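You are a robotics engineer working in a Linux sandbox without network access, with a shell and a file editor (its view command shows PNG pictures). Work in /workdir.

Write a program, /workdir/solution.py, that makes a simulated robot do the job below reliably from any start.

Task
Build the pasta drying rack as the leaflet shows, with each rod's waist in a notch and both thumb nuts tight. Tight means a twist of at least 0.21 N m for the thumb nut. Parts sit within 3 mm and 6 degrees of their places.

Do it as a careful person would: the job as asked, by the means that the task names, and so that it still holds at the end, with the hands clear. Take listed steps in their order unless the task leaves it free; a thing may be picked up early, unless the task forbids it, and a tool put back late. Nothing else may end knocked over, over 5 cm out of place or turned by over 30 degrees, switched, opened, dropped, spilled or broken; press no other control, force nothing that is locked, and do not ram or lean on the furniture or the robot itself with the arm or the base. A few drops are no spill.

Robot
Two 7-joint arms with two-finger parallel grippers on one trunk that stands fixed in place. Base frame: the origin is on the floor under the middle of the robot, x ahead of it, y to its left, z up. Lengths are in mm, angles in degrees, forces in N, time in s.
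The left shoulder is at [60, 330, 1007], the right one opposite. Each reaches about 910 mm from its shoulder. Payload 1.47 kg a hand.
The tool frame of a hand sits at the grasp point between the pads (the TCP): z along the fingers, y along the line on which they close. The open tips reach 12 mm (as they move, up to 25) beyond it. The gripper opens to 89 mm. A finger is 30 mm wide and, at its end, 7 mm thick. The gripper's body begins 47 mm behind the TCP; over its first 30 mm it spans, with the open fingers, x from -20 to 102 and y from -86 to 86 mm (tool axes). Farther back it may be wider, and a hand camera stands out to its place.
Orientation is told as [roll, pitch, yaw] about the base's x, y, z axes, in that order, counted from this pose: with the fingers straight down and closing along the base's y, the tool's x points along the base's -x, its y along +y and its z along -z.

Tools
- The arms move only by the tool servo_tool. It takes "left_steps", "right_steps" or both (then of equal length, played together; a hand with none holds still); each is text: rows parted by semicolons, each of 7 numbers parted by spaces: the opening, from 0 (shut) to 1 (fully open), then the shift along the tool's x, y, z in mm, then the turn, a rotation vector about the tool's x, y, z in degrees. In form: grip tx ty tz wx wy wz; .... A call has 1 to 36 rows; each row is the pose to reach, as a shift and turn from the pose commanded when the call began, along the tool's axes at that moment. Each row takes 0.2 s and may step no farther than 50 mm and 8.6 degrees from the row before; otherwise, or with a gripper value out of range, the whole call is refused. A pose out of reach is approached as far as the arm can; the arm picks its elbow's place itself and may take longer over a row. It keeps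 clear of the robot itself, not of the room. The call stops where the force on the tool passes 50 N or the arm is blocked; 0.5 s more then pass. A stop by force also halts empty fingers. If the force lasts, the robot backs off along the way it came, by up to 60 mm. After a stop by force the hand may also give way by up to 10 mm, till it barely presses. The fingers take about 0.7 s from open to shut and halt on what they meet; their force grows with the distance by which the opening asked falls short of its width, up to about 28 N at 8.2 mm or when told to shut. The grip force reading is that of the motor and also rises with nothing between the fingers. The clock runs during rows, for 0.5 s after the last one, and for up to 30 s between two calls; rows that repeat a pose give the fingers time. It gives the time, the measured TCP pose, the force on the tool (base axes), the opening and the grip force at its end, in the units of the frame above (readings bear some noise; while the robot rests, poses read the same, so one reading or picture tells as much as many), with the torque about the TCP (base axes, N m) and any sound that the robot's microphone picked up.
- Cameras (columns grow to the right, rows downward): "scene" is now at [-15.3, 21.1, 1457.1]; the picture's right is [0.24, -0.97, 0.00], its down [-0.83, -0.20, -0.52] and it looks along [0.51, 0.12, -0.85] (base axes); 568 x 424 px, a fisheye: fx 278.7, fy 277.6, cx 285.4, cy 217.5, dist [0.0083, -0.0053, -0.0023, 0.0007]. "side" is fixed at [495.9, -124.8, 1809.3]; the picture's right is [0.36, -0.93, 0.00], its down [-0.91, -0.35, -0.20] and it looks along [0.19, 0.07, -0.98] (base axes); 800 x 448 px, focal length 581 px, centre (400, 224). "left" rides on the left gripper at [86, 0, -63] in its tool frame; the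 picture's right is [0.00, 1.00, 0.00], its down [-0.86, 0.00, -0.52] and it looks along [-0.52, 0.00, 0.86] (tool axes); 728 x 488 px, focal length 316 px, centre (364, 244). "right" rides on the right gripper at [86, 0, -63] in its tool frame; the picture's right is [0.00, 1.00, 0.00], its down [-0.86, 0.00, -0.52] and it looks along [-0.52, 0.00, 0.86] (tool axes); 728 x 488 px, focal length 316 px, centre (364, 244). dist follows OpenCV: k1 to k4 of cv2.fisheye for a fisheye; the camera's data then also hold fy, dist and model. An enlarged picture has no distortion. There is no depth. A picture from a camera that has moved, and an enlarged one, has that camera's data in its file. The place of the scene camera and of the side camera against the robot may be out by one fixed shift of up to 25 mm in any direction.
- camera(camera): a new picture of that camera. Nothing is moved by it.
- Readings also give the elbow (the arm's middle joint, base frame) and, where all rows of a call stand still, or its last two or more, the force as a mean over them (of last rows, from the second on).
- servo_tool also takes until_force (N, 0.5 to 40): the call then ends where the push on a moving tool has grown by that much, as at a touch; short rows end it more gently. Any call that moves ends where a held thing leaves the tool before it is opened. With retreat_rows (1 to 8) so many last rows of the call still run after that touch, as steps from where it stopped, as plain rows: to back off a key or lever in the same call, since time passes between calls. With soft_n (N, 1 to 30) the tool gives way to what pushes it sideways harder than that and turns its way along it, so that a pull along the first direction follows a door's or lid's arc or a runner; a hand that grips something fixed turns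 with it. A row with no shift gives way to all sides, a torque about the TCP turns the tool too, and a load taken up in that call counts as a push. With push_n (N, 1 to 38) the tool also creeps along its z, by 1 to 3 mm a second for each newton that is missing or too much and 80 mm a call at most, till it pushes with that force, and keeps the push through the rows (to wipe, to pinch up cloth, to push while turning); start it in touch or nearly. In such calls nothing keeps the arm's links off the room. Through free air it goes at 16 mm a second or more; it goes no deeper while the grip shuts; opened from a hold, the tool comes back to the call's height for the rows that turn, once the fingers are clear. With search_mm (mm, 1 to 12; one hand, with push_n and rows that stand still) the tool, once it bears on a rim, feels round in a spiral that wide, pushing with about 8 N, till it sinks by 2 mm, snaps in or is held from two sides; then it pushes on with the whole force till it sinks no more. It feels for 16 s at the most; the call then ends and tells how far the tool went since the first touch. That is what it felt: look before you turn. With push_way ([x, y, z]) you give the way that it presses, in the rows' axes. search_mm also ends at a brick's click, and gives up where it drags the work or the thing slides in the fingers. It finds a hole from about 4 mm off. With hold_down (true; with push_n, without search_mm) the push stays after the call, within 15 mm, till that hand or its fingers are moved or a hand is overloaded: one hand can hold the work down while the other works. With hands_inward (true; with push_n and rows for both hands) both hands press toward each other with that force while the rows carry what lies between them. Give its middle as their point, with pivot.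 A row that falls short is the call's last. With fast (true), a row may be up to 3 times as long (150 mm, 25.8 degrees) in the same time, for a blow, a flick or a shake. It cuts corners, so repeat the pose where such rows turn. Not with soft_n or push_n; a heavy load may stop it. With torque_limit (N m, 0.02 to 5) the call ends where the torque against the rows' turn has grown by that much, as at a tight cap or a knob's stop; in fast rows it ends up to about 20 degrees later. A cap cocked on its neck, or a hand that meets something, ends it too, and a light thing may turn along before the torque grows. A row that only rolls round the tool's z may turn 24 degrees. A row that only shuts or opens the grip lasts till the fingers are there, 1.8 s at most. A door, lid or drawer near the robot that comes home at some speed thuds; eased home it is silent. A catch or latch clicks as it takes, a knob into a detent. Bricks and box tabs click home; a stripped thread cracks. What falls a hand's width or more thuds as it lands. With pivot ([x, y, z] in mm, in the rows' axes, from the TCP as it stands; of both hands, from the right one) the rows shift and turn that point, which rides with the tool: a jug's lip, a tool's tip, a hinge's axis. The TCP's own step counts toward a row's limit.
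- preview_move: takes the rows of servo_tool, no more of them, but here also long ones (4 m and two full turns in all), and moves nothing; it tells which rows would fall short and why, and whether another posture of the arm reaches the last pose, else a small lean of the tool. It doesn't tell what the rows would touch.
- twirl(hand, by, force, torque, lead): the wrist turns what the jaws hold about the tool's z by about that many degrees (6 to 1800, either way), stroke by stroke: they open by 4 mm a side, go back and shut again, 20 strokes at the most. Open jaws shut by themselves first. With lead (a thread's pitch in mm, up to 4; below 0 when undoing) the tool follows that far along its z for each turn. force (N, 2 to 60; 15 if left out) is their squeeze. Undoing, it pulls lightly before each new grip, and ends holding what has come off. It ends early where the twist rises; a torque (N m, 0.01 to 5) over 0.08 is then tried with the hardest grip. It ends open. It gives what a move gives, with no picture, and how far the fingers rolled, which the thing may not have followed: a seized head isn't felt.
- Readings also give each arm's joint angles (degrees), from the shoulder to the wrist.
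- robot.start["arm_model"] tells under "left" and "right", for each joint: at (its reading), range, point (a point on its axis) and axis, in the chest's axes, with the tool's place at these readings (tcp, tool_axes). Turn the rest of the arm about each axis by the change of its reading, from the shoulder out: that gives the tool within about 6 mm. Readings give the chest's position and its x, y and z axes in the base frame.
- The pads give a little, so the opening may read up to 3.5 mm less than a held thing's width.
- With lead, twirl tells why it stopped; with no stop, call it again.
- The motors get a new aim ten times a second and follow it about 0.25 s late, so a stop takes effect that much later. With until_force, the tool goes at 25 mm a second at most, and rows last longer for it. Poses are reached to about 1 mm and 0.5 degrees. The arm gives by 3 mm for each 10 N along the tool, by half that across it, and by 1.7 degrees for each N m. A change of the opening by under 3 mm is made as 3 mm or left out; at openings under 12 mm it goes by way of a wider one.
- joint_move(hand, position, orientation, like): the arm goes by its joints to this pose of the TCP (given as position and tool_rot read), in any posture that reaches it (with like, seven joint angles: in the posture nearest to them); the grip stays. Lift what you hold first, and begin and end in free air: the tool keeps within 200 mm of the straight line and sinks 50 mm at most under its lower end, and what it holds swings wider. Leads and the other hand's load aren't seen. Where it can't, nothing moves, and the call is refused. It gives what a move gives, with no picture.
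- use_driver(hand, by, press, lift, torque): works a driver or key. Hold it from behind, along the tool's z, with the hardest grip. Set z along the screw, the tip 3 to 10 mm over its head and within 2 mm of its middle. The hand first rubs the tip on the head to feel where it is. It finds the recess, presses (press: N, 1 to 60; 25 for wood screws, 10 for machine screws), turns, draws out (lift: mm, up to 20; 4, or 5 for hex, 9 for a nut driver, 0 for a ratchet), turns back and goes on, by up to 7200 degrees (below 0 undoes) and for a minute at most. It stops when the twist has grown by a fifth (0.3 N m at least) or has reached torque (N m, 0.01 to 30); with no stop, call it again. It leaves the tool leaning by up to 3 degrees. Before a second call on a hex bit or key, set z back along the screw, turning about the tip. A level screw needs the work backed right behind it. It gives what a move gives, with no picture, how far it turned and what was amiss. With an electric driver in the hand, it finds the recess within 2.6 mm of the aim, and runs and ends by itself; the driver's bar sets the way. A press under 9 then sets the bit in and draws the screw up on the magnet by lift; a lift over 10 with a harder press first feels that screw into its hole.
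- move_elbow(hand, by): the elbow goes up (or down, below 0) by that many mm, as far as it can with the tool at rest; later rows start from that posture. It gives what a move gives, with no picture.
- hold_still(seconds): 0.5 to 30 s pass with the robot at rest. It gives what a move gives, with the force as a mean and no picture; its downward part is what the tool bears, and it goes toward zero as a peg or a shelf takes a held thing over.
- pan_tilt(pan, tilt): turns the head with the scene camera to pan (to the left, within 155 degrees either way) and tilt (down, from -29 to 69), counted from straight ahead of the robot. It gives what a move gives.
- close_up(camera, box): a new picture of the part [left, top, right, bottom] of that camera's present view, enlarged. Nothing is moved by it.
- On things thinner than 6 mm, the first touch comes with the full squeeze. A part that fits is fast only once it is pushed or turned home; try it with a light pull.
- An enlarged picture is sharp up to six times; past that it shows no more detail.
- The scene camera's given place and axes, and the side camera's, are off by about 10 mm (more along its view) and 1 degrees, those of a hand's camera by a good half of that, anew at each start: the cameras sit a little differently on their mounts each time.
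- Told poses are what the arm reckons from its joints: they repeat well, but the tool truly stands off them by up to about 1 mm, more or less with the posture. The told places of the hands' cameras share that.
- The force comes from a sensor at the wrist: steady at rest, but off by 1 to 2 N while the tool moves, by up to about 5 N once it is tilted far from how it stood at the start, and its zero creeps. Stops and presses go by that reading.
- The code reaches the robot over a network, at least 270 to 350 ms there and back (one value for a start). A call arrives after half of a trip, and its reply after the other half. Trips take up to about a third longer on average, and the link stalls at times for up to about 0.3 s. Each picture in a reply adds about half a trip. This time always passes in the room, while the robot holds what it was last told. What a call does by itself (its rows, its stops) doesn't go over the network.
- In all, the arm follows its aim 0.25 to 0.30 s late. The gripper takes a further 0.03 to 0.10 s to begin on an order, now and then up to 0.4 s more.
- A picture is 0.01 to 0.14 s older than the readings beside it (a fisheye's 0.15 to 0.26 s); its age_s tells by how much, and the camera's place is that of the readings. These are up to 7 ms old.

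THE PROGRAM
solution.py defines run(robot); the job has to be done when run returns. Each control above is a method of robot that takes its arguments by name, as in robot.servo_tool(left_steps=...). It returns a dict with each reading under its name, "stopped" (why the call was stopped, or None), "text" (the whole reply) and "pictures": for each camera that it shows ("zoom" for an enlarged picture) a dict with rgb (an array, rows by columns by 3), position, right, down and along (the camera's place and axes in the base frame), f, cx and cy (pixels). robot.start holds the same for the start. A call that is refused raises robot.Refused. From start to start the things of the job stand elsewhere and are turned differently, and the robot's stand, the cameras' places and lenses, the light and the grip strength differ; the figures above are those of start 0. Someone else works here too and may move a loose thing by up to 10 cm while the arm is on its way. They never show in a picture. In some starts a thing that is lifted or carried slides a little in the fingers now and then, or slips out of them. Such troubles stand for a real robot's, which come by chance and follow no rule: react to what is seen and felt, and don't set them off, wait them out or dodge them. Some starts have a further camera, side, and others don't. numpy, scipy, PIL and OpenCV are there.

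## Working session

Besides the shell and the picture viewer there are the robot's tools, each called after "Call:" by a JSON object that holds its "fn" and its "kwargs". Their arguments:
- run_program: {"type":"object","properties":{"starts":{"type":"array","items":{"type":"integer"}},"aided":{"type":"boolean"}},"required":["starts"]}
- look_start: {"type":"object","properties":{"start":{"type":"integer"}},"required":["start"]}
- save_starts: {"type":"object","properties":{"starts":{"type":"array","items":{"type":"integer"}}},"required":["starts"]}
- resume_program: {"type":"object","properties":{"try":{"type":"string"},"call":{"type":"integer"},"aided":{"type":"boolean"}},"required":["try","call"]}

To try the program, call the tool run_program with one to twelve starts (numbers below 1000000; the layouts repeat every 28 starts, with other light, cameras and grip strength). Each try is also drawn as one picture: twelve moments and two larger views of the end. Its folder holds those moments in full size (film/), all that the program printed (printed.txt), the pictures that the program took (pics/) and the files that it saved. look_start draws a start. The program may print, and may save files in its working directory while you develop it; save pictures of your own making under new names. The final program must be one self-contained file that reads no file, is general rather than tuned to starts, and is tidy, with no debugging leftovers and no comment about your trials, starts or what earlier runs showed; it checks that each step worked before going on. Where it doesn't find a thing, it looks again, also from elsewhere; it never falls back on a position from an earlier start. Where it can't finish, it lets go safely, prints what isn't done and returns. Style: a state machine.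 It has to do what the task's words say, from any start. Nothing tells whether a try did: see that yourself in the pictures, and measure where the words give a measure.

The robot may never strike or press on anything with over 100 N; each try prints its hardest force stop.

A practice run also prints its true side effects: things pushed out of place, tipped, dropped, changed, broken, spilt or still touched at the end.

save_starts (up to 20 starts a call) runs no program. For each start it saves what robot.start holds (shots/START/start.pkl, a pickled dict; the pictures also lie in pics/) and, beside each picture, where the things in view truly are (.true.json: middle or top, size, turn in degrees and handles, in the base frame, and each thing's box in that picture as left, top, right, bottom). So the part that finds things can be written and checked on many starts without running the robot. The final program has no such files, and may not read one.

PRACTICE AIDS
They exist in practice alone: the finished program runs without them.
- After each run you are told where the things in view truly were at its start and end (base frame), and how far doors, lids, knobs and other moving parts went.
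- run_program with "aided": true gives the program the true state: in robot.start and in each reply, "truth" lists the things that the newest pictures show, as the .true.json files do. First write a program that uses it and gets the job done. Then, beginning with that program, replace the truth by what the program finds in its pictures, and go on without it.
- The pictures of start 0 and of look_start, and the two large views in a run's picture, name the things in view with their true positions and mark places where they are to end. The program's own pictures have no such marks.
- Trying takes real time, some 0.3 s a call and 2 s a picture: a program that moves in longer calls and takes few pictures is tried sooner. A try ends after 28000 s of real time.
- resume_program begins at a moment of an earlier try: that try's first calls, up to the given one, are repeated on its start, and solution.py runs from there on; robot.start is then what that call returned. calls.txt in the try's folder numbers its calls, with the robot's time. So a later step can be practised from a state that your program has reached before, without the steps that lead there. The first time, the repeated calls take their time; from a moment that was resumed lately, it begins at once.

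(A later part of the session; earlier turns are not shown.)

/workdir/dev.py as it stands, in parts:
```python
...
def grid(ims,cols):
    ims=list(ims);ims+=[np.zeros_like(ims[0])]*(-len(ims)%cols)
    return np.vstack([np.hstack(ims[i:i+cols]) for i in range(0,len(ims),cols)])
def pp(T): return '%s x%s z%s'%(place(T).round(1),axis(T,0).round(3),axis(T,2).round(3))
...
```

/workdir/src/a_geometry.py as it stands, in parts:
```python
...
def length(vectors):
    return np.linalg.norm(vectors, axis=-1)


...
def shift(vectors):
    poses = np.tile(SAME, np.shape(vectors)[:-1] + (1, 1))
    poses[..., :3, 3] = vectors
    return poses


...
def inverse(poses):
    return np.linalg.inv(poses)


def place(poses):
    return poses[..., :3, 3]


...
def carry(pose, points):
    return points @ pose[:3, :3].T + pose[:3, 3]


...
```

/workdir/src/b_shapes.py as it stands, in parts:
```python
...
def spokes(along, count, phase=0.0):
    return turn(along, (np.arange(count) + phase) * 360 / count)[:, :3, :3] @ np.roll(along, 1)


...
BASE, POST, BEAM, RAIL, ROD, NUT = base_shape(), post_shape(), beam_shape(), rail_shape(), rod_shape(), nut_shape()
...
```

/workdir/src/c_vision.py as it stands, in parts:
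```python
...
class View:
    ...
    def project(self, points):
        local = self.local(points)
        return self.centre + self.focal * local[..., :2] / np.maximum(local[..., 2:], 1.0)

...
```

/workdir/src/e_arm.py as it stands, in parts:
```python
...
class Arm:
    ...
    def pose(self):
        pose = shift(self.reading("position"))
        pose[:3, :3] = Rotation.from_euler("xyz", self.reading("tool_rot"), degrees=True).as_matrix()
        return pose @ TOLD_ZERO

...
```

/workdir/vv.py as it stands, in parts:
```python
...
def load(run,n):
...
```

```bash
cd /workdir && cat src/g_job.py; cat suffix.py; cat build.sh; cat lg.sh; cat vv.py
```

```text
# ================================================================ the job

MOST_SETBACKS = 8       # in a row, with no part added between them
TWIST = 0.3             # N m
STUD_PITCH = 1.0

# The rounds of a survey: for each arm, the spots that its camera looks down from, with the hand's heading.
SURVEY = ({"right": ((620, -620, 0), (680, -400, 0), (620, -180, 0)), "left": ((620, 300, 0), (680, 60, 0))},
          {"right": ((700, -700, -20), (560, -480, -30), (720, -290, 20), (520, -260, 40)),
           "left": ((700, 380, 20), (700, 150, -20), (520, 60, -40))})


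class Job:
    """The state machine. Each state does one step, checks it, and returns the next state."""

    def __init__(self, robot):
        link, self.world = Link(robot), World()
        self.arms = right, left = Arm(link, self.world, "right"), Arm(link, self.world, "left")
        right.other, left.other = left, right
        self.planner = Planner(self.world, self.arms)
        self.move = self.rescue = None      # the present move, and the last one made only to free a hand
        self.setbacks = self.most_done = 0

    def run(self):
        state = self.start
        while state:
            try:
                state = state()
            except Setback as setback:
                print(f"Setback in {state.__name__}: {setback}.")
                self.setbacks += 1
                state = self.recover if self.setbacks < MOST_SETBACKS else self.finish

    # ---- states

    def start(self):
        for arm in self.arms:
            arm.unwind()
        return self.survey

    def survey(self):
        """Looks the table over, and again from other spots if something is not found."""
        views = []
        for spots in SURVEY:
            for arm in sorted(self.arms, key=Arm.is_parked):
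                views += arm.scan(spots[arm.side])
            if self.world.read(views):
                break
        if not self.world.base:
            raise Setback("the base is not in view")
        return self.choose

    def choose(self):
        world, slots = self.world, self.world.open_slots()
        done = sum(slot.done() for slot in world.slots)
        if done > self.most_done:
            self.most_done, self.setbacks = done, 0
        if not slots:
            return self.inspect
        self.move = self.planner.clear(world.rack_zone())
        if not self.move and not world.is_berthed() and not world.built():
            return self.draw_base
        self.move = self.move or self.planner.fill(slots)
        if not self.move:
            raise Setback(f"there is no part in view and in reach for the {slots[0]}")
        return self.pick

    def draw_base(self):
        """Hooks the base by its far edge and slides it to where the hands can reach over the rack."""
        base = self.world.base
        arm, _ = self.planner.hook()
        self.sight_rack(arm, BASE)
        arm, tools = self.planner.hook()
        beyond = shift(14 * unit(place(tools[0]) - place(tools[-1]))) @ tools[0]
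        arm.travel(raised(beyond, 55))
        arm.set_opening(FULL_OPENING)
        if arm.feel(beyond, -Z, 5) > 3:
            raise Setback("something is in the way behind the base")
        arm.go(tools[0], 5)
        arm.follow(tools[1:])
        base.pose = self.planner.base_track()[-1]
        with suppress(Setback):     # the robot stops when the base leaves both fingers, as if it had lost a load
            arm.go(shift(22 * X) @ tools[-1], 5)
        arm.go(shift(22 * X + 55 * Z) @ tools[-1], 12)
        self.sight_rack(arm, BASE)
        if not self.world.is_berthed():
            raise Setback("the base did not come along")
        return self.choose

    def pick(self):
        """Looks at the part from close by, takes it and lifts it."""
        move = self.move
        arm, thing = move.arm, move.thing
        tool = self.planner.tool_at(move, thing.pose)
        arm.travel(backed(tool, HOVER))
        arm.set_opening(move.handling.opening)
        views = []
        for back in (HOVER, NEAR):
            arm.go(backed(tool, back))
            views.append(arm.look())
            if relocate(views, thing, self.world.others(thing)) < SURE:
                raise Setback(f"the {thing.shape.name} is not where it was seen")
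            tools = thing.pose @ thing.shape.symmetries @ move.grasp
            tool = tools[np.argmin(length(rotation_vector(inverse(tool) @ tools)))]
        arm.line_up(backed(tool, NEAR - 4), np.zeros((1, 3)), axis(tool, 2))
        if arm.feel(tool, axis(tool, 2), 4) > 2.5:
            raise Setback(f"the fingers met something on their way to the {thing.shape.name}")
        arm.close_on(thing, move.handling.width, move.grasp)
        arm.go(raised(arm.aim, LIFT), 10)
        return self.insert if move.slot else self.set_down

    def insert(self):
        """Brings the part over its seat, aims it by sight and lowers it in."""
        move, planner = self.move, self.planner
        arm, slot, handling = move.arm, move.slot, move.handling
        self.sight_seat(arm, slot, raised(planner.tool_at(move), handling.entry))
        for _ in range(3):
            self.hover(move, handling.entry)
            tool = planner.tool_at(move)
            arm.line_up(raised(tool, handling.entry - 4), carry(arm.hold, handling.joints), Z)
            arm.feel(raised(tool, -4), -Z, handling.force)
            if slot.shape is not ROD and arm.height_over(tool) > handling.entry / 3:
                arm.search(2 * handling.force)
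                arm.feel(raised(tool, -4), -Z, handling.force)
            arm.check_hold(arm.look())
            if self.world.sits(slot, arm.held.pose, planner.start_of(slot)):
                return self.tighten if slot.shape is NUT else self.release
            arm.go(raised(arm.aim, handling.entry + 2 - arm.height_over(tool)), 8)
            self.sight_seat(arm, slot, arm.pose())
        raise Setback(f"the {slot} does not go into its seat")

    def release(self):
        """Lets go of a part in its seat, and sees that it stays there."""
        move = self.move
        self.world.put_in(move.slot, move.thing)
        move.arm.set_opening(move.handling.release)
        move.arm.withdraw()
        if not self.world.holds(move.slot, [move.arm.look()]):
            raise Setback(f"the {move.slot} is not in its seat")
        return self.choose

    def tighten(self):
        """Runs the nut down its stud till the twist is reached, and checks how far it has come."""
        arm, slot = self.move.arm, self.move.slot
        seated = self.world.seat(slot) @ inverse(arm.hold)
        self.world.put_in(slot, self.move.thing)
        slot.thing.pose = self.world.seat(slot)
        for _ in range(6):
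            slot.tight = arm.twirl(1440, TWIST, STUD_PITCH)
            if slot.tight or arm.height_over(seated) < -4:
                break
        slot.tight = slot.tight and arm.height_over(seated) < 3
        if not slot.tight:
            raise Setback(f"the {slot} did not run down tight")
        arm.withdraw()
        return self.choose

    def set_down(self):
        """Lays the part down at the chosen pose, and sees where it has settled."""
        move = self.move
        arm, thing = move.arm, move.thing
        self.hover(move, LIFT)
        tool = self.planner.tool_at(move)
        arm.go(raised(tool, 12))
        if arm.feel(raised(tool, -4), -Z, 3) > 10:
            raise Setback(f"something is in the way of the {thing.shape.name}")
        arm.set_opening(move.handling.opening)
        arm.withdraw()
        views = arm.look_at(carry(thing.pose, thing.shape.core), 170, 2, ignoring=[thing])
        if (locate_nut if thing.shape is NUT else locate)(views, thing, self.world.others(thing)) < SURE:
            raise Setback(f"the {thing.shape.name} is not where it was laid down")
        return self.choose

    def inspect(self):
        """Looks the finished rack over."""
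        arm = min(self.arms, key=Arm.is_parked)
        views = self.sight_rack(arm, RAIL)
        for slot in self.world.slots:
            if slot.shape in (ROD, RAIL, NUT) and not self.world.holds(slot, views):
                raise Setback(f"the {slot} is not in its seat")
        return self.finish

    def recover(self):
        """Frees the hands, laying down what they hold, so that the table can be surveyed anew."""
        for arm in self.arms:
            arm.back_off()
            if arm.held:
                self.move = self.rescue = None if self.move is self.rescue else self.planner.lay_down(arm)
                if self.move:
                    return self.set_down
                arm.let_go()
        return self.survey

    def finish(self):
        for arm in self.arms:
            for step in (arm.back_off, arm.let_go, arm.park):
                with suppress(Setback):
                    step()
        left = [str(slot) for slot in self.world.slots if not slot.done()]
        print(f"Not done: {', '.join(left)}." if left else "The rack is built and both thumb nuts are tight.")

    # ---- steps that several states share

    def hover(self, move, height):
        """Holds the part so high over where it is to go, allowing for any slide in the fingers."""
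        arm = move.arm
        arm.travel(raised(self.planner.tool_at(move), height))
        for _ in range(3):
            arm.check_hold(arm.look())
            goal = raised(self.planner.tool_at(move), height)
            if arm.is_at(goal, 3, 1.5):
                return
            arm.travel(goal)
        raise Setback(f"the {move.thing.shape.name} keeps sliding in the fingers")

    def sight_rack(self, arm, shape):
        """Looks at the base or the rail from above, and takes the rack's pose from that."""
        thing = self.world.base if shape is BASE else self.world.built(shape)[0]
        views = arm.look_at(carry(thing.pose, np.outer((-140, 0, 140), X) + shape.half[2] * Z), 260, 2, ignoring=[thing])
        self.world.place_rack(views, [thing], 20)
        return views

    def sight_seat(self, arm, slot, tool):
        """Looks, with the part in hand, at what is to bear it."""
        world, views = self.world, []
        bearers = world.bearers(slot)
        for points in world.marks(slot):
            views += arm.look_at(points, 130, 1 if slot.shape in (POST, ROD) else 2, tool, bearers)
        world.place_rack(views, bearers, 6)
        return views


def run(robot):
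    Job(robot).run()


# ======== DEV ONLY
import pickle, time, os, traceback
_LOG = open('log.txt', 'w'); _J = [None]; _N = [0]; _T = {}
def log(*a):
    print(*a, file=_LOG, flush=True)
def _pp(T): return '%s x%s z%s' % (place(T).round(1), axis(T, 0).round(3), axis(T, 2).round(3))
np.set_printoptions(suppress=True, linewidth=200)
_call = Link.call
def _logged(self, control, **k):
    t0 = time.time(); r = _call(self, control, **k); _N[0] += 1
    side = k.get('hand') or k.get('camera') or ('left' if 'left_steps' in k else 'right')
    if control == 'preview_move':
        if 'every row' not in r['text']: log('  #%d preview' % _N[0], r['text'][:300].replace('\n', ' '))
    elif control not in ('camera', 'hold_still'):
        rows = k.get(side + '_steps', '').count(';') + 1
        extra = [l for l in r['text'].split('\n') if not l.startswith(('left_', 'right_', 'chest', 'head', 'time'))] if control == 'twirl' or 'search_mm' in k else ''
        log('  #%d %s %s n%d' % (_N[0], control[:5], side[0], rows), {a: b for a, b in k.items() if a in ('until_force', 'push_n')} or '', r[side + '_position'], r[side + '_tool_rot'], 'F', r[side + '_force'], 'w', r[side + '_gripper_width'], 'j', np.round(r[side + '_joint angles']).astype(int), 't%.0f' % r['time_s'], (r['stopped'] or '')[:130], r.get('sound') or '', extra)
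    if r.get('truth'):
        T = r['truth']; _T['t'] = T if isinstance(T, list) else T['things']
    return r
Link.call = _logged
_SHAPES = {s.name: s for s in (BASE, POST, BEAM, RAIL, ROD, NUT, FRAME_BOARD, ROD_BOARD, STUD_END)}
def _th(t): return t and (t.shape.name, t.pose.copy())
def _state(job):
    w = job.world
    return dict(base=_th(w.base), boards=[_th(t) for t in w.boards], loose=[_th(t) for t in w.loose], slots=[(_th(s.thing), s.tight) for s in w.slots],
                arms=[dict(mount=a.mount, white=a.white, opening=a.opening, held=w.loose.index(a.held) if a.held in w.loose else None, hold=a.hold, held_width=a.held_width) for a in job.arms],
                readings={k: v for k, v in job.arms[0].link.readings.items() if k not in ('pictures', 'truth')}, call=_N[0], done=job.most_done)
_picture = Arm.picture
def _saved(self):
    p = _picture(self); n = _N[0]
    pickle.dump(dict(pic=dict(p, rgb=cv2.imencode('.jpg', p['rgb'][..., ::-1], [1, 97])[1]), side=self.side, state=_state(_J[0]), truth=_T.get('t')), open('v%04d.pkl' % n, 'wb'))
    log('  #%d picture %s' % (n, self.side)); return p
Arm.picture = _saved
def _wrap(cls, name, after):
    f = getattr(cls, name)
    def g(self, *a, **k):
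        before = after(self, a, None, None); r = None
        try:
            r = f(self, *a, **k); return r
        finally:
            after(self, a, r, (before,))
    setattr(cls, name, g)
def _d(a, b):
    m = inverse(a) @ b; return '%s %s' % (place(m).round(1), rotation_vector(m).round(1))
def _hold(self, a, r, b):
    if b is None: return self.hold.copy()
    log('    hold change', _d(b[0], self.hold), 'like %.2f' % likeness([a[0]], self.held, self.world.others(self.held)), _AG[0], max(_AG[1:])); _AG.clear()
_wrap(Arm, 'check_hold', _hold)
def _rack(self, a, r, b):
    if b is None: return [t.pose.copy() for t in self.rack()]
    log('    rack', [(t.shape.name, (place(t.pose) - place(p)).round(1).tolist()) for t, p in zip(self.rack()[:4], b[0])], 'like', [round(likeness(a[0], t, self.others(t)), 2) for t in a[1]], 'base', place(self.base.pose).round(1), bearing(axis(self.base.pose, 0)).round(2),
        'tips', [carry(t.pose, STUD_TIP * X).round(1) for t in self.built(POST)])
_wrap(World, 'place_rack', _rack)
def _sits(self, a, r, b):
    if b: seat = self.seat(a[0]) if len(a) < 3 else a[2]; log('    sits', a[0], r, (place(a[1]) - place(seat)).round(1), angle_between(axis(a[1], 2 if a[0].shape is NUT else 0), axis(seat, 2 if a[0].shape is NUT else 0)).round(1))
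_wrap(World, 'sits', _sits)
def _holds(self, a, r, b):
    if b: log('    holds', a[0], r, 'like %.2f' % likeness(a[1], a[0].thing, self.others(a[0].thing)))
_wrap(World, 'holds', _holds)
def _read(self, a, r, b):
    if b:
        for t in [self.base] * bool(self.base) + self.boards + self.loose: log('    ', t.shape.name, _pp(t.pose), 'like %.2f' % likeness(a[0], t, self.others(t)))
_wrap(World, 'read', _read)
_locate = locate
def locate(views, thing, others, reach=10.0):
    p = thing.pose; r = _locate(views, thing, others, reach)
    if _J[0] and _J[0].move and thing is _J[0].move.thing: log('    locate', thing.shape.name, (place(thing.pose) - place(p)).round(1), _pp(thing.pose), 'like %.2f' % r)
    return r
_relocate = relocate
def relocate(views, thing, others):
    p = thing.pose; r = _relocate(views, thing, others)
    log('    relocate', thing.shape.name, (place(thing.pose) - place(p)).round(1), _pp(thing.pose), 'like %.2f' % r)
    return r
_agreement = agreement; _AG = []
def agreement(*a):
    r = _agreement(*a); _AG.append(round(float(r), 2)); return r
def _restore(job, st, big):
    w = job.world; mk = lambda t: t and Thing(_SHAPES[t[0]], t[1])
    w.base, w.boards, w.loose = mk(st['base']), [mk(t) for t in st['boards']], [mk(t) for t in st['loose']]
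    for s, (t, tight) in zip(w.slots, st['slots']): s.thing, s.tight = mk(t), tight
    for a, d in zip(job.arms, st['arms']):
        a.mount, a.white, a.opening, a.hold, a.held_width = d['mount'], d['white'], d['opening'], d['hold'], d['held_width']
        a.held = None if d['held'] is None else w.loose[d['held']]
    job.arms[0].link.readings = st['readings']; _N[0] = st['call']; job.most_done = st['done']
    if big: w.outline, w.room = big
    for a in job.arms: a.aim = a.taken_at = a.pose()
def run(robot):
    job = _J[0] = Job.__new__(Job); first = None
    resume = RESUME and pickle.load(open(RESUME, 'rb'))
    if resume: robot.start.update({k: v for k, v in resume['state']['readings'].items() if k not in robot.start})
    job.__init__(robot)
    if resume: _restore(job, resume['state'], pickle.load(open(os.path.dirname(RESUME) + '/room.pkl', 'rb'))); first = resume.get('name', 'choose')
    t0 = time.time()
    for name in ('start', 'survey', 'choose', 'draw_base', 'pick', 'insert', 'release', 'tighten', 'set_down', 'inspect', 'recover', 'finish'):
        def make(name, f):
            def g():
                m = job.move
                log('== %s call %d real %.0f' % (name, _N[0], time.time() - t0), '%s %s -> %s g%s' % (m.arm.side, m.thing.shape.name, m.slot or _pp(m.pose), np.argmin(np.abs(m.handling.grasps - m.grasp).sum((1, 2)))) if name == 'pick' else '')
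                if name in ('choose', 'survey', 'recover', 'inspect'):
                    pickle.dump(dict(name=name, state=_state(job)), open('s%04d.pkl' % _N[0], 'wb'))
                    pickle.dump((job.world.outline, job.world.room), open('room.pkl', 'wb'))
                if STOP and STOP(job, name): return None
                try: return f()
                except Setback as e: log('!! SETBACK', e); raise
            g.__name__ = name; return g
        setattr(job, name, make(name, getattr(job, name)))
    if first: job.start = getattr(job, first)
    try: job.run()
    except Exception:
        log(traceback.format_exc()); print(traceback.format_exc()[-900:])
    print('calls', _N[0], 'real %.0f' % (time.time() - t0))
#!/bin/bash
# build.sh [final] | [EXP=file.py] build.sh dev [RESUME_PKL] [STOP_LAMBDA]
cd /workdir
cat src/[a-h]_*.py > solution.py
if [ "$1" = dev ]; then
  cat suffix.py >> solution.py
  if [ -n "$2" ]; then echo "RESUME = '/workdir/$2'" >> solution.py; else echo "RESUME = None" >> solution.py; fi
  echo "STOP = ${3:-None}" >> solution.py
  if [ -n "$EXP" ]; then cat $EXP >> solution.py; fi
fi
python3 -c "import ast;ast.parse(open('solution.py').read())" && wc -l solution.py
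#!/bin/bash
# lg.sh RUN [from_call to_call] : compact log
f=$(ls -d runs/$1*|head -1)/log.txt
if [ -z "$2" ]; then grep -E "^==|^!!|sits|holds|Error|Traceback" $f | cut -c1-${W:-130}; else
awk -v a=$2 -v b=$3 '{ if (match($0,/#[0-9]+/)) n=substr($0,RSTART+1,RLENGTH-1)+0; else if (match($0,/call [0-9]+/)) n=substr($0,RSTART+5,RLENGTH-5)+0; if (n>=a && n<=b) print }' $f | sed -E "s/ j \[[^]]*\]//; s/\{'until_force': ([0-9.]+)\}/uf\1/; s/ +/ /g; s/, /,/g" | cut -c1-${W:-190}; fi
# python3 vv.py run n1 n2 ... : overlay of the believed world on saved views
from dev import *
_S = {s.name: s for s in (BASE, POST, BEAM, RAIL, ROD, NUT, FRAME_BOARD, ROD_BOARD)}
def load(run,n):
    d=pickle.load(open(glob.glob(f'/workdir/runs/{run}*')[0]+'/v%04d.pkl'%n,'rb'))
    st=d['state'];W=World();mk=lambda t:t and Thing(_S[t[0]],t[1])
    W.base,W.boards,W.loose=mk(st['base']),[mk(t) for t in st['boards']],[mk(t) for t in st['loose']]
    for s,(t,tight) in zip(W.slots,st['slots']): s.thing,s.tight=mk(t),tight
    L=FakeLink();L.readings=st['readings'];A=[Arm(L,W,s) for s in('right','left')];A[0].other,A[1].other=A[1],A[0]
    for a,e in zip(A,st['arms']):
        a.mount,a.white,a.opening,a.hold,a.held_width=e['mount'],e['white'],e['opening'],e['hold'],e['held_width']
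        a.held=None if e['held'] is None else W.loose[e['held']]
    a=A[d['side']=='left'];pic=dict(d['pic'],rgb=cv2.imdecode(d['pic']['rgb'],1)[...,::-1].copy())
    if a.white is None: a.white=table_colour([pic])
    v=a.view(pic,a.pose(),a.reading('gripper_width'))
    return v,W,a,d
if __name__=='__main__':
    ims=[]
    for n in map(int,sys.argv[2:]):
        v,W,a,d=load(sys.argv[1],n)
        im=overlay(v,W.things());cv2.putText(im,str(n),(5,20),0,.6,(255,255,0),2);ims.append(im)
    cv2.imwrite('/workdir/v/o.png',grid(ims,min(2,len(ims))))
```

```bash
cd /workdir && ls runs/ && ./lg.sh 015 481 560 && cat dev.py && cat x2.py
```

```text
003_start4
004_start0
005_start0
006_start0
007_start0
008_start0
009_start0
010_start18
010_start2
010_start4
010_start8
011_start2
012_start2
013_start2
014_start2
015_start2
016_start2
 #481 picture right
 sits rail True [ 0.6 0.3 -1.1] 0.2
 holds rail True like 0.88
== choose call 481 real 616 
== pick call 481 real 616 right nut -> right nut g0
 #483 servo r n30 [661.1,-639.1,853.5] [-0.2,-0.1,180.0] F [-0.4,-0.2,0.0] w 42.2 t712 
 #484 servo r n2 [661.1,-638.8,853.4] [-0.2,-0.1,180.0] F [-0.7,-0.1,-0.1] w 39.1 t713 
 #485 servo r n2 [663.3,-638.9,854.8] [-0.2,-0.1,180.0] F [-0.4,-0.2,0.1] w 39.1 t714 
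 #487 picture right
 relocate nut [-1. 0.1 0.1] [ 662.5 -639.1 760.8] x[ 1. -0. -0.] z[0. 0.001 1. ] like 0.84
 #488 servo r n3 [662.8,-639.1,809.7] [0.2,0.0,179.5] F [-0.3,0.1,-0.2] w 39.1 t718 
 #490 picture right
 relocate nut [ 0.1 0. -0. ] [ 662.6 -639. 760.8] x[ 1. -0. -0.001] z[0.001 0.001 1. ] like 0.85
 #491 servo r n2 [662.6,-639.3,805.9] [0.2,0.1,-180.0] F [-0.4,0.2,-0.1] w 39.1 t721 
 #492 servo r n7 uf4 [662.8,-639.1,779.8] [0.2,0.1,-180.0] F [0.0,0.1,0.1] w 39.1 t723 
 #493 servo r n2 [662.5,-639.0,779.5] [0.2,0.0,-180.0] F [-0.2,0.1,0.0] w 28.1 t724 
 #494 servo r n5 [662.6,-638.9,809.7] [0.2,0.0,-180.0] F [-0.3,0.1,-0.4] w 28.1 t726 
== insert call 494 real 642 
 #496 servo r n14 [605.1,-392.1,1042.9] [-0.2,0.0,-90.6] F [-0.3,0.0,-0.8] w 28.1 t730 
 #498 picture right
 #500 servo r n3 [657.9,-394.0,1030.8] [-0.2,0.0,-90.7] F [-0.1,0.3,-0.6] w 28.1 t734 
 #502 picture right
 rack [('base',[-2.7,-0.1,0.4]),('post',[-5.4,-0.1,0.3]),('post',[0.1,0.1,0.3]),('beam',[-2.7,-0.1,0.4])] like [0.78] base [ 608.2 -198.6 755.8] 90.82 tips [array([606.5,-81.7,992.7]),array(
 #504 servo r n5 [610.4,-317.5,1032.1] [0.0,0.0,-89.1] F [-0.1,0.0,-0.5] w 28.1 t738 
 #506 picture right
 hold change [-1.7 0.4 -0.8] [ 0. 2.5 -0. ] like 0.43 0.37 0.39
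 #508 servo r n15 [610.1,-317.6,1060.1] [1.2,0.7,174.4] F [-0.3,-0.2,-0.9] w 28.1 t745 
 #509 servo r n12 [609.9,-317.7,1031.8] [0.0,2.6,106.0] F [-0.3,0.3,-0.8] w 28.1 t748 
 #511 picture right
 hold change [-0. -0.2 0.1] [ 0. -5.4 0. ] like 0.57 0.48 0.48
 #513 servo r n15 [610.2,-316.1,1060.4] [2.3,-0.7,-158.1] F [-0.3,-0.3,-0.3] w 28.1 t754 
 #514 servo r n12 [610.2,-314.6,1031.8] [0.1,-2.8,-89.2] F [-0.2,-0.1,-0.5] w 28.1 t757 
 #516 picture right
 hold change [0.2 0.1 0.2] [ 0. -0.5 -0. ] like 0.35 0.39 0.39
 #517 servo r n2 [610.0,-314.8,1027.7] [0.1,-3.3,-89.2] F [-0.4,0.2,-0.6] w 28.1 t760 
 #518 servo r n3 uf3 [610.3,-314.9,1015.8] [0.0,-3.2,-89.2] F [-0.7,0.2,0.2] w 27.7 t762 
 #520 picture right
 hold change [0. 0. 0.] [-0. 0. 0.] like 0.17 0.33 0.37
!! SETBACK the nut does not show in the fingers as it should
== recover call 520 real 715 
 #521 servo r n7 [609.5,-315.5,1060.9] [0.1,-3.3,-89.2] F [-0.2,0.1,-0.7] w 27.7 t766 
== set_down call 521 real 725 
 #523 servo r n5 [610.1,-241.9,1043.0] [0.2,-3.2,-105.1] F [-0.3,0.3,-0.6] w 27.7 t768 
 #525 picture right
 hold change [-0.7 0.1 0.3] [ 0. -1. 0.] like 0.48 0.41 0.4
 #527 servo r n5 [609.4,-240.4,1042.6] [0.2,-4.1,-89.9] F [-0.4,0.1,-0.5] w 27.7 t773 
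 #529 picture right
 hold change [0. 0. 0.] [ 0. -0. 0.] like 0.23 0.35 0.34
!! SETBACK the nut does not show in the fingers as it should
== recover call 529 real 743 
import pickle,sys,glob,time,json
for f in sorted(glob.glob('/workdir/src/[a-h]_*.py')): exec(compile(open(f).read(),f,'exec'))
def told_pose(read,h):
    T=shift(read[h+'_position']);T[:3,:3]=Rotation.from_euler('xyz',read[h+'_tool_rot'],degrees=True).as_matrix();return T@np.diag([-1.,1.,-1.,1.])
SH={'pasta rack base':BASE,'square post':POST,'notched beam':BEAM,'clamp rail':RAIL,'drying rod':ROD,'thumb nut':NUT,'rack rod board':ROD_BOARD,'rack frame board':FRAME_BOARD}
def truth_pose(t):
    yaw=t['yaw']+(90 if t['name'] in('square post','drying rod','rack rod board','rack frame board') else 0)
    T=shift(t['centre'])@turn(Z,yaw)
    if 'board' in t['name']:T[2,3]=746
    if t['name']=='thumb nut':T[2,3]+=2
    return T@shift((-20,0,0)) if t['name']=='square post' else T
def overlay(v,things,others=None,k=1):
    im=cv2.resize(np.clip(v.image,0,255).astype(np.uint8)[...,::-1],None,fx=k,fy=k,interpolation=cv2.INTER_CUBIC)
    for t in things:
        o=boxes_of(x for x in (things if others is None else others) if x is not t)
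        e=EdgeEvidence(v,t.shape,t.pose,o,0)
        if e.count:
            for p,g in zip(e.pixels,e.pull(np.zeros(e.count),.9)[1]): cv2.circle(im,tuple(((p+.5)*k).astype(int)),max(1,k//2),(0,255,0) if g>.5 else (0,0,255),-1)
    return im
def grid(ims,cols):
    ims=list(ims);ims+=[np.zeros_like(ims[0])]*(-len(ims)%cols)
    return np.vstack([np.hstack(ims[i:i+cols]) for i in range(0,len(ims),cols)])
def pp(T): return '%s x%s z%s'%(place(T).round(1),axis(T,0).round(3),axis(T,2).round(3))
np.set_printoptions(suppress=True,linewidth=200)
def truth_world(n):
    T={}
    for f in glob.glob(f'/workdir/shots/{n}/pics/*.true.json'):
        for t in json.load(open(f))['things']:T[t['name'],tuple(t['centre'])]=t
    W=World()
    for t in T.values():
        s=SH.get(t['name'])
        if s is BASE:
            P=truth_pose(t);W.base=Thing(BASE,P@turn(Z,0 if P[1,0]>0 else 180))
        elif s in (POST,BEAM,RAIL,ROD): W.loose.append(Thing(s,truth_pose(t)))
        elif s is NUT:
            P=shift(t['centre'])@turn(Z,-90)@turn(Y,t['tilt'])@shift((0,0,2));W.loose.append(Thing(s,tidied(NUT,P)))
    b=[t for t in W.loose if t.shape is BEAM][0].pose;rods=[t.pose for t in W.loose if t.shape is ROD]
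    f=b@shift((0,-104,0));f[2,3]=746;r=rods[0].copy();r[:3,3]=np.mean([place(x) for x in rods],0);r[2,3]=746
    W.boards=[Thing(FRAME_BOARD,f),Thing(ROD_BOARD,r)]
    P=Chart.POINTS;W.room=np.maximum(np.minimum(np.minimum(P[...,0]-528,900-P[...,0]),np.minimum(P[...,1]-f[1,3]+330,r[1,3]+190-P[...,1])),0).astype(np.float32)
    return W
class FakeLink:
    def __init__(s):
        s.readings={'chest position':[0,0,1007],**{h+k:[0,0,0] for h in('left','right') for k in('_position','_tool_rot')}}
    def put(s,arm,T,j7=None):
        s.readings[arm.side+'_position']=place(T).copy();s.readings[arm.side+'_tool_rot']=Rotation.from_matrix((T@TOLD_ZERO)[:3,:3]).as_euler('xyz',degrees=True)
        s.readings[arm.side+'_joint angles']=arm.mirror*np.r_[0,0,0,0,0,30,Posture(arm.shoulder,T[None]).roll[0]];s.readings.setdefault(arm.side+'_gripper_width',40.)
def fake_arms(W):
    L=FakeLink();A=[Arm(L,W,s) for s in('right','left')];A[0].other,A[1].other=A[1],A[0]
    for a in A:L.put(a,a.homes()[0])
    return L,A
def STOP(job,name):
    arm=job.arms[0];W=job.world
    tip=np.array([609.6,-317.0,992.3])
    def at(off,h): return aimed(tip+(off[0],off[1],10+h),-90+180)@inverse(shift(place(arm.hold)))
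    hold=arm.hold.copy();held=arm.held
    def F(): return np.round(_call(arm.link,'hold_still',seconds=0.5)['right_force'],1)
    arm.go(at((0,0),25))
    for off in ((0,4),(0,3),(0,2.2),(0,1.5),(0,.7),(0,0),(0,-1.5),(0,-2.2),(0,-3),(2,0),(-2,0)):
        arm.line_up(at(off,6),place(hold)[None],Z)
        arm.feel(at(off,-7),-Z,3)
        z=arm.pose()[2,3];f1=F()
        log('OFF',off,'nut',(place(arm.pose()@hold)-tip-10*Z).round(1),f1)
        fs=[]
        for k in range(4):
            arm.go(raised(arm.aim,1.5));fs.append((round(arm.pose()[2,3]-z,1),float(F()[2])))
        log('OFF   pull',fs)
        if fs[-1][1]<-1.8:
            arm.go(raised(arm.aim,-5.5))
            arm.move('twirl',by=-360,force=15,lead=-1)
            log('OFF   undone w',arm.reading('gripper_width'),arm.pose()[2,3]-z)
            if arm.reading('gripper_width')>31: return True
            arm.go(raised(arm.aim,6));log('OFF   F',F())
    return True
```

```bash
cd /workdir && cat > t20.py <<'EOF'
from vv import *
ims=[]
def crop(v,c,r=75,k=4,gain=1.0):
    im=np.clip(v.image*gain,0,255).astype(np.uint8)[...,::-1]
    M=np.array([[k,0,-(c[0]-r)*k],[0,k,-(c[1]-r)*k]],float)
    return cv2.warpAffine(im,M,(2*r*k,2*r*k),flags=cv2.INTER_CUBIC)
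for n in (490,498,502,506,520,525):
    v,W,a,d=load('015',n)
    nut=a.held or min((t for t in W.loose if t.shape is NUT),key=lambda t:length(place(t.pose)-place(a.pose())))
    c=v.project(place(nut.pose))
    ims.append(crop(v,c,62,4,1.3))
cv2.imwrite('v/o.png',grid(ims,3))
EOF
python3 t20.py
```

```text
(no output)
```

View /workdir/v/o.png

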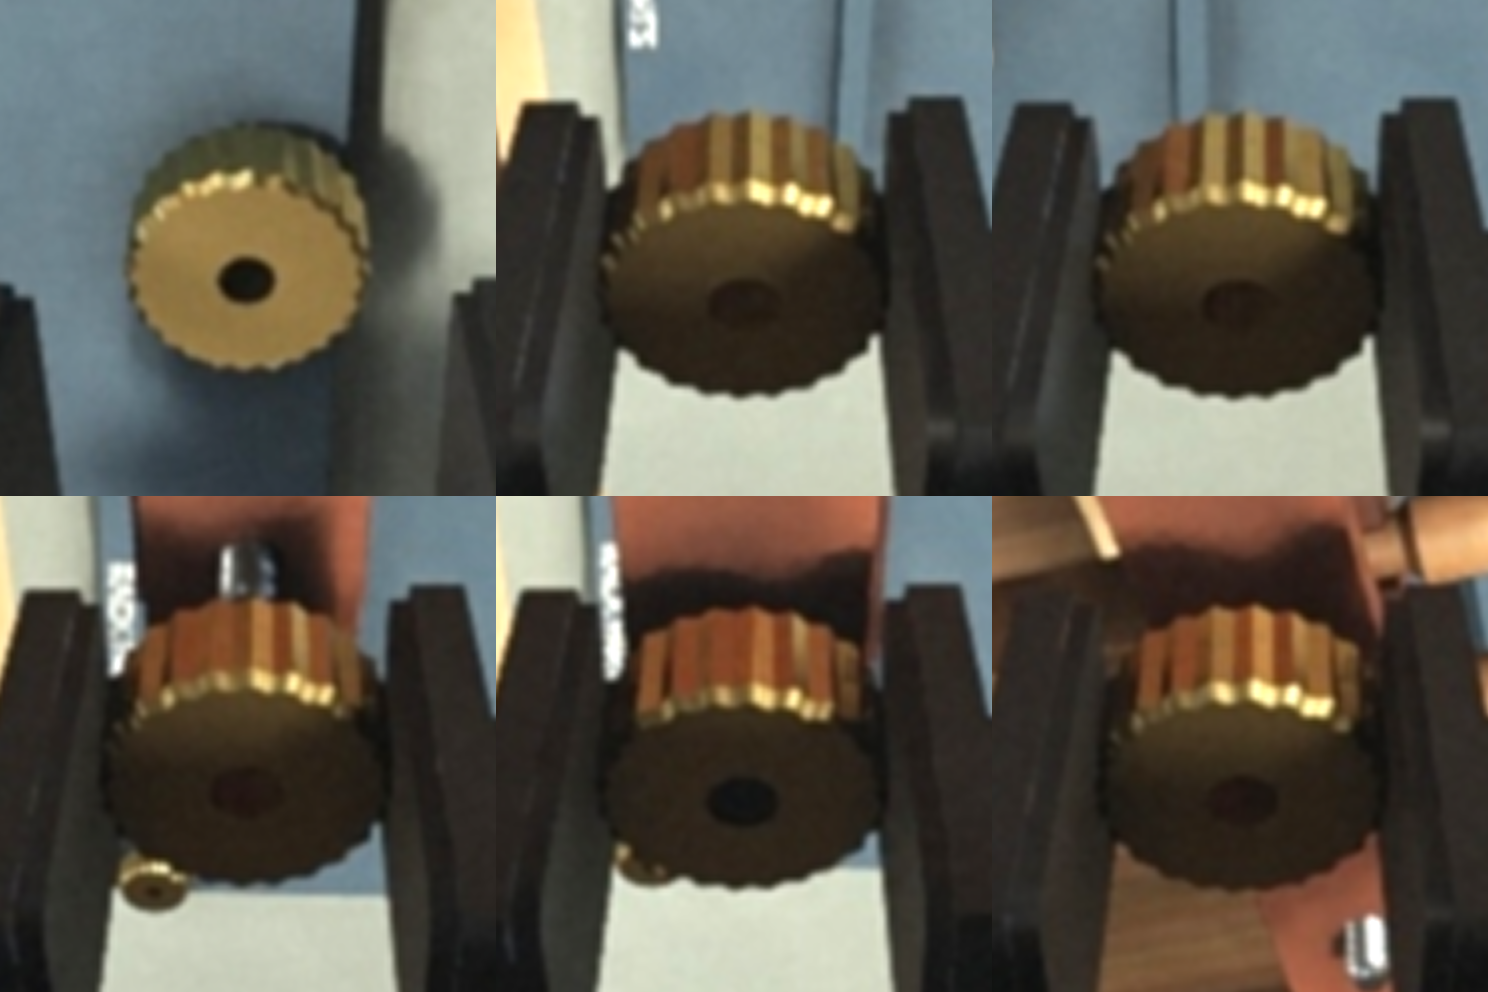

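```bash
cd /workdir && cat > t21.py <<'EOF'
from vv import *
ims=[]
def crop(v,c,r=75,k=4,gain=1.0,rings=()):
    im=np.clip(v.image*gain,0,255).astype(np.uint8)[...,::-1]
    M=np.array([[k,0,-(c[0]-r)*k],[0,k,-(c[1]-r)*k]],float)
    im=cv2.warpAffine(im,M,(2*r*k,2*r*k),flags=cv2.INTER_CUBIC)
    for pose,z,rad,col in rings:
        p=v.project(carry(pose,spokes(Z,90)*rad+z*Z))@M[:,:2].T+M[:,2]
        for q in p: cv2.circle(im,tuple(np.round(q).astype(int)),1,col,-1)
    return im
for n in (487,490,498):
    v,W,a,d=load('015',n)
    if n==498: P=a.held.pose
    else: P=shift((662.6,-639,760.8))
    c=v.project(place(P))
    r={487:31,490:41,498:50}[n]
    print(n,pp(inverse(a.pose())@P),a.pose()[:3,3])
    ims.append(cv2.resize(crop(v,c,r,6,1.5,[(P,6,13.5,(0,255,0)),(P,6,3,(0,255,0)),(P,-4,13.5,(255,0,255)),(P,-6,13.5,(0,0,255))]),(600,600)))
print([t for t in d['truth'] if 'nut' in t['name']])
cv2.imwrite('v/o.png',grid(ims,3))
EOF
python3 t21.py
```

```text
487 [-0.5  0.5 94. ] x[ 1.    -0.    -0.002] z[-0.002 -0.003 -1.   ] [ 663.3 -638.8  854.8]
490 [-0.3 -0.3 49. ] x[ 1.    -0.009  0.002] z[ 0.002  0.003 -1.   ] [ 662.8 -639.1  809.8]
498 [ 0.4 -0.1 18.5] x[ 1.    -0.002  0.001] z[ 0.001 -0.    -1.   ] [ 605.2 -392.4 1042.7]
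[{'name': 'thumb nut', 'centre': [605.0, -392.0, 1023.0], 'size': [28.0, 28.0, 16.0], 'yaw': 86.0, 'tilt': 0, 'foot_top_z': [1015.0, 1031.0]}, {'name': 'thumb nut', 'centre': [569.0, -629.0, 760.0], 'size': [28.0, 28.0, 16.0], 'yaw': 59.0, 'tilt': 0, 'foot_top_z': [752.0, 768.0]}]
```

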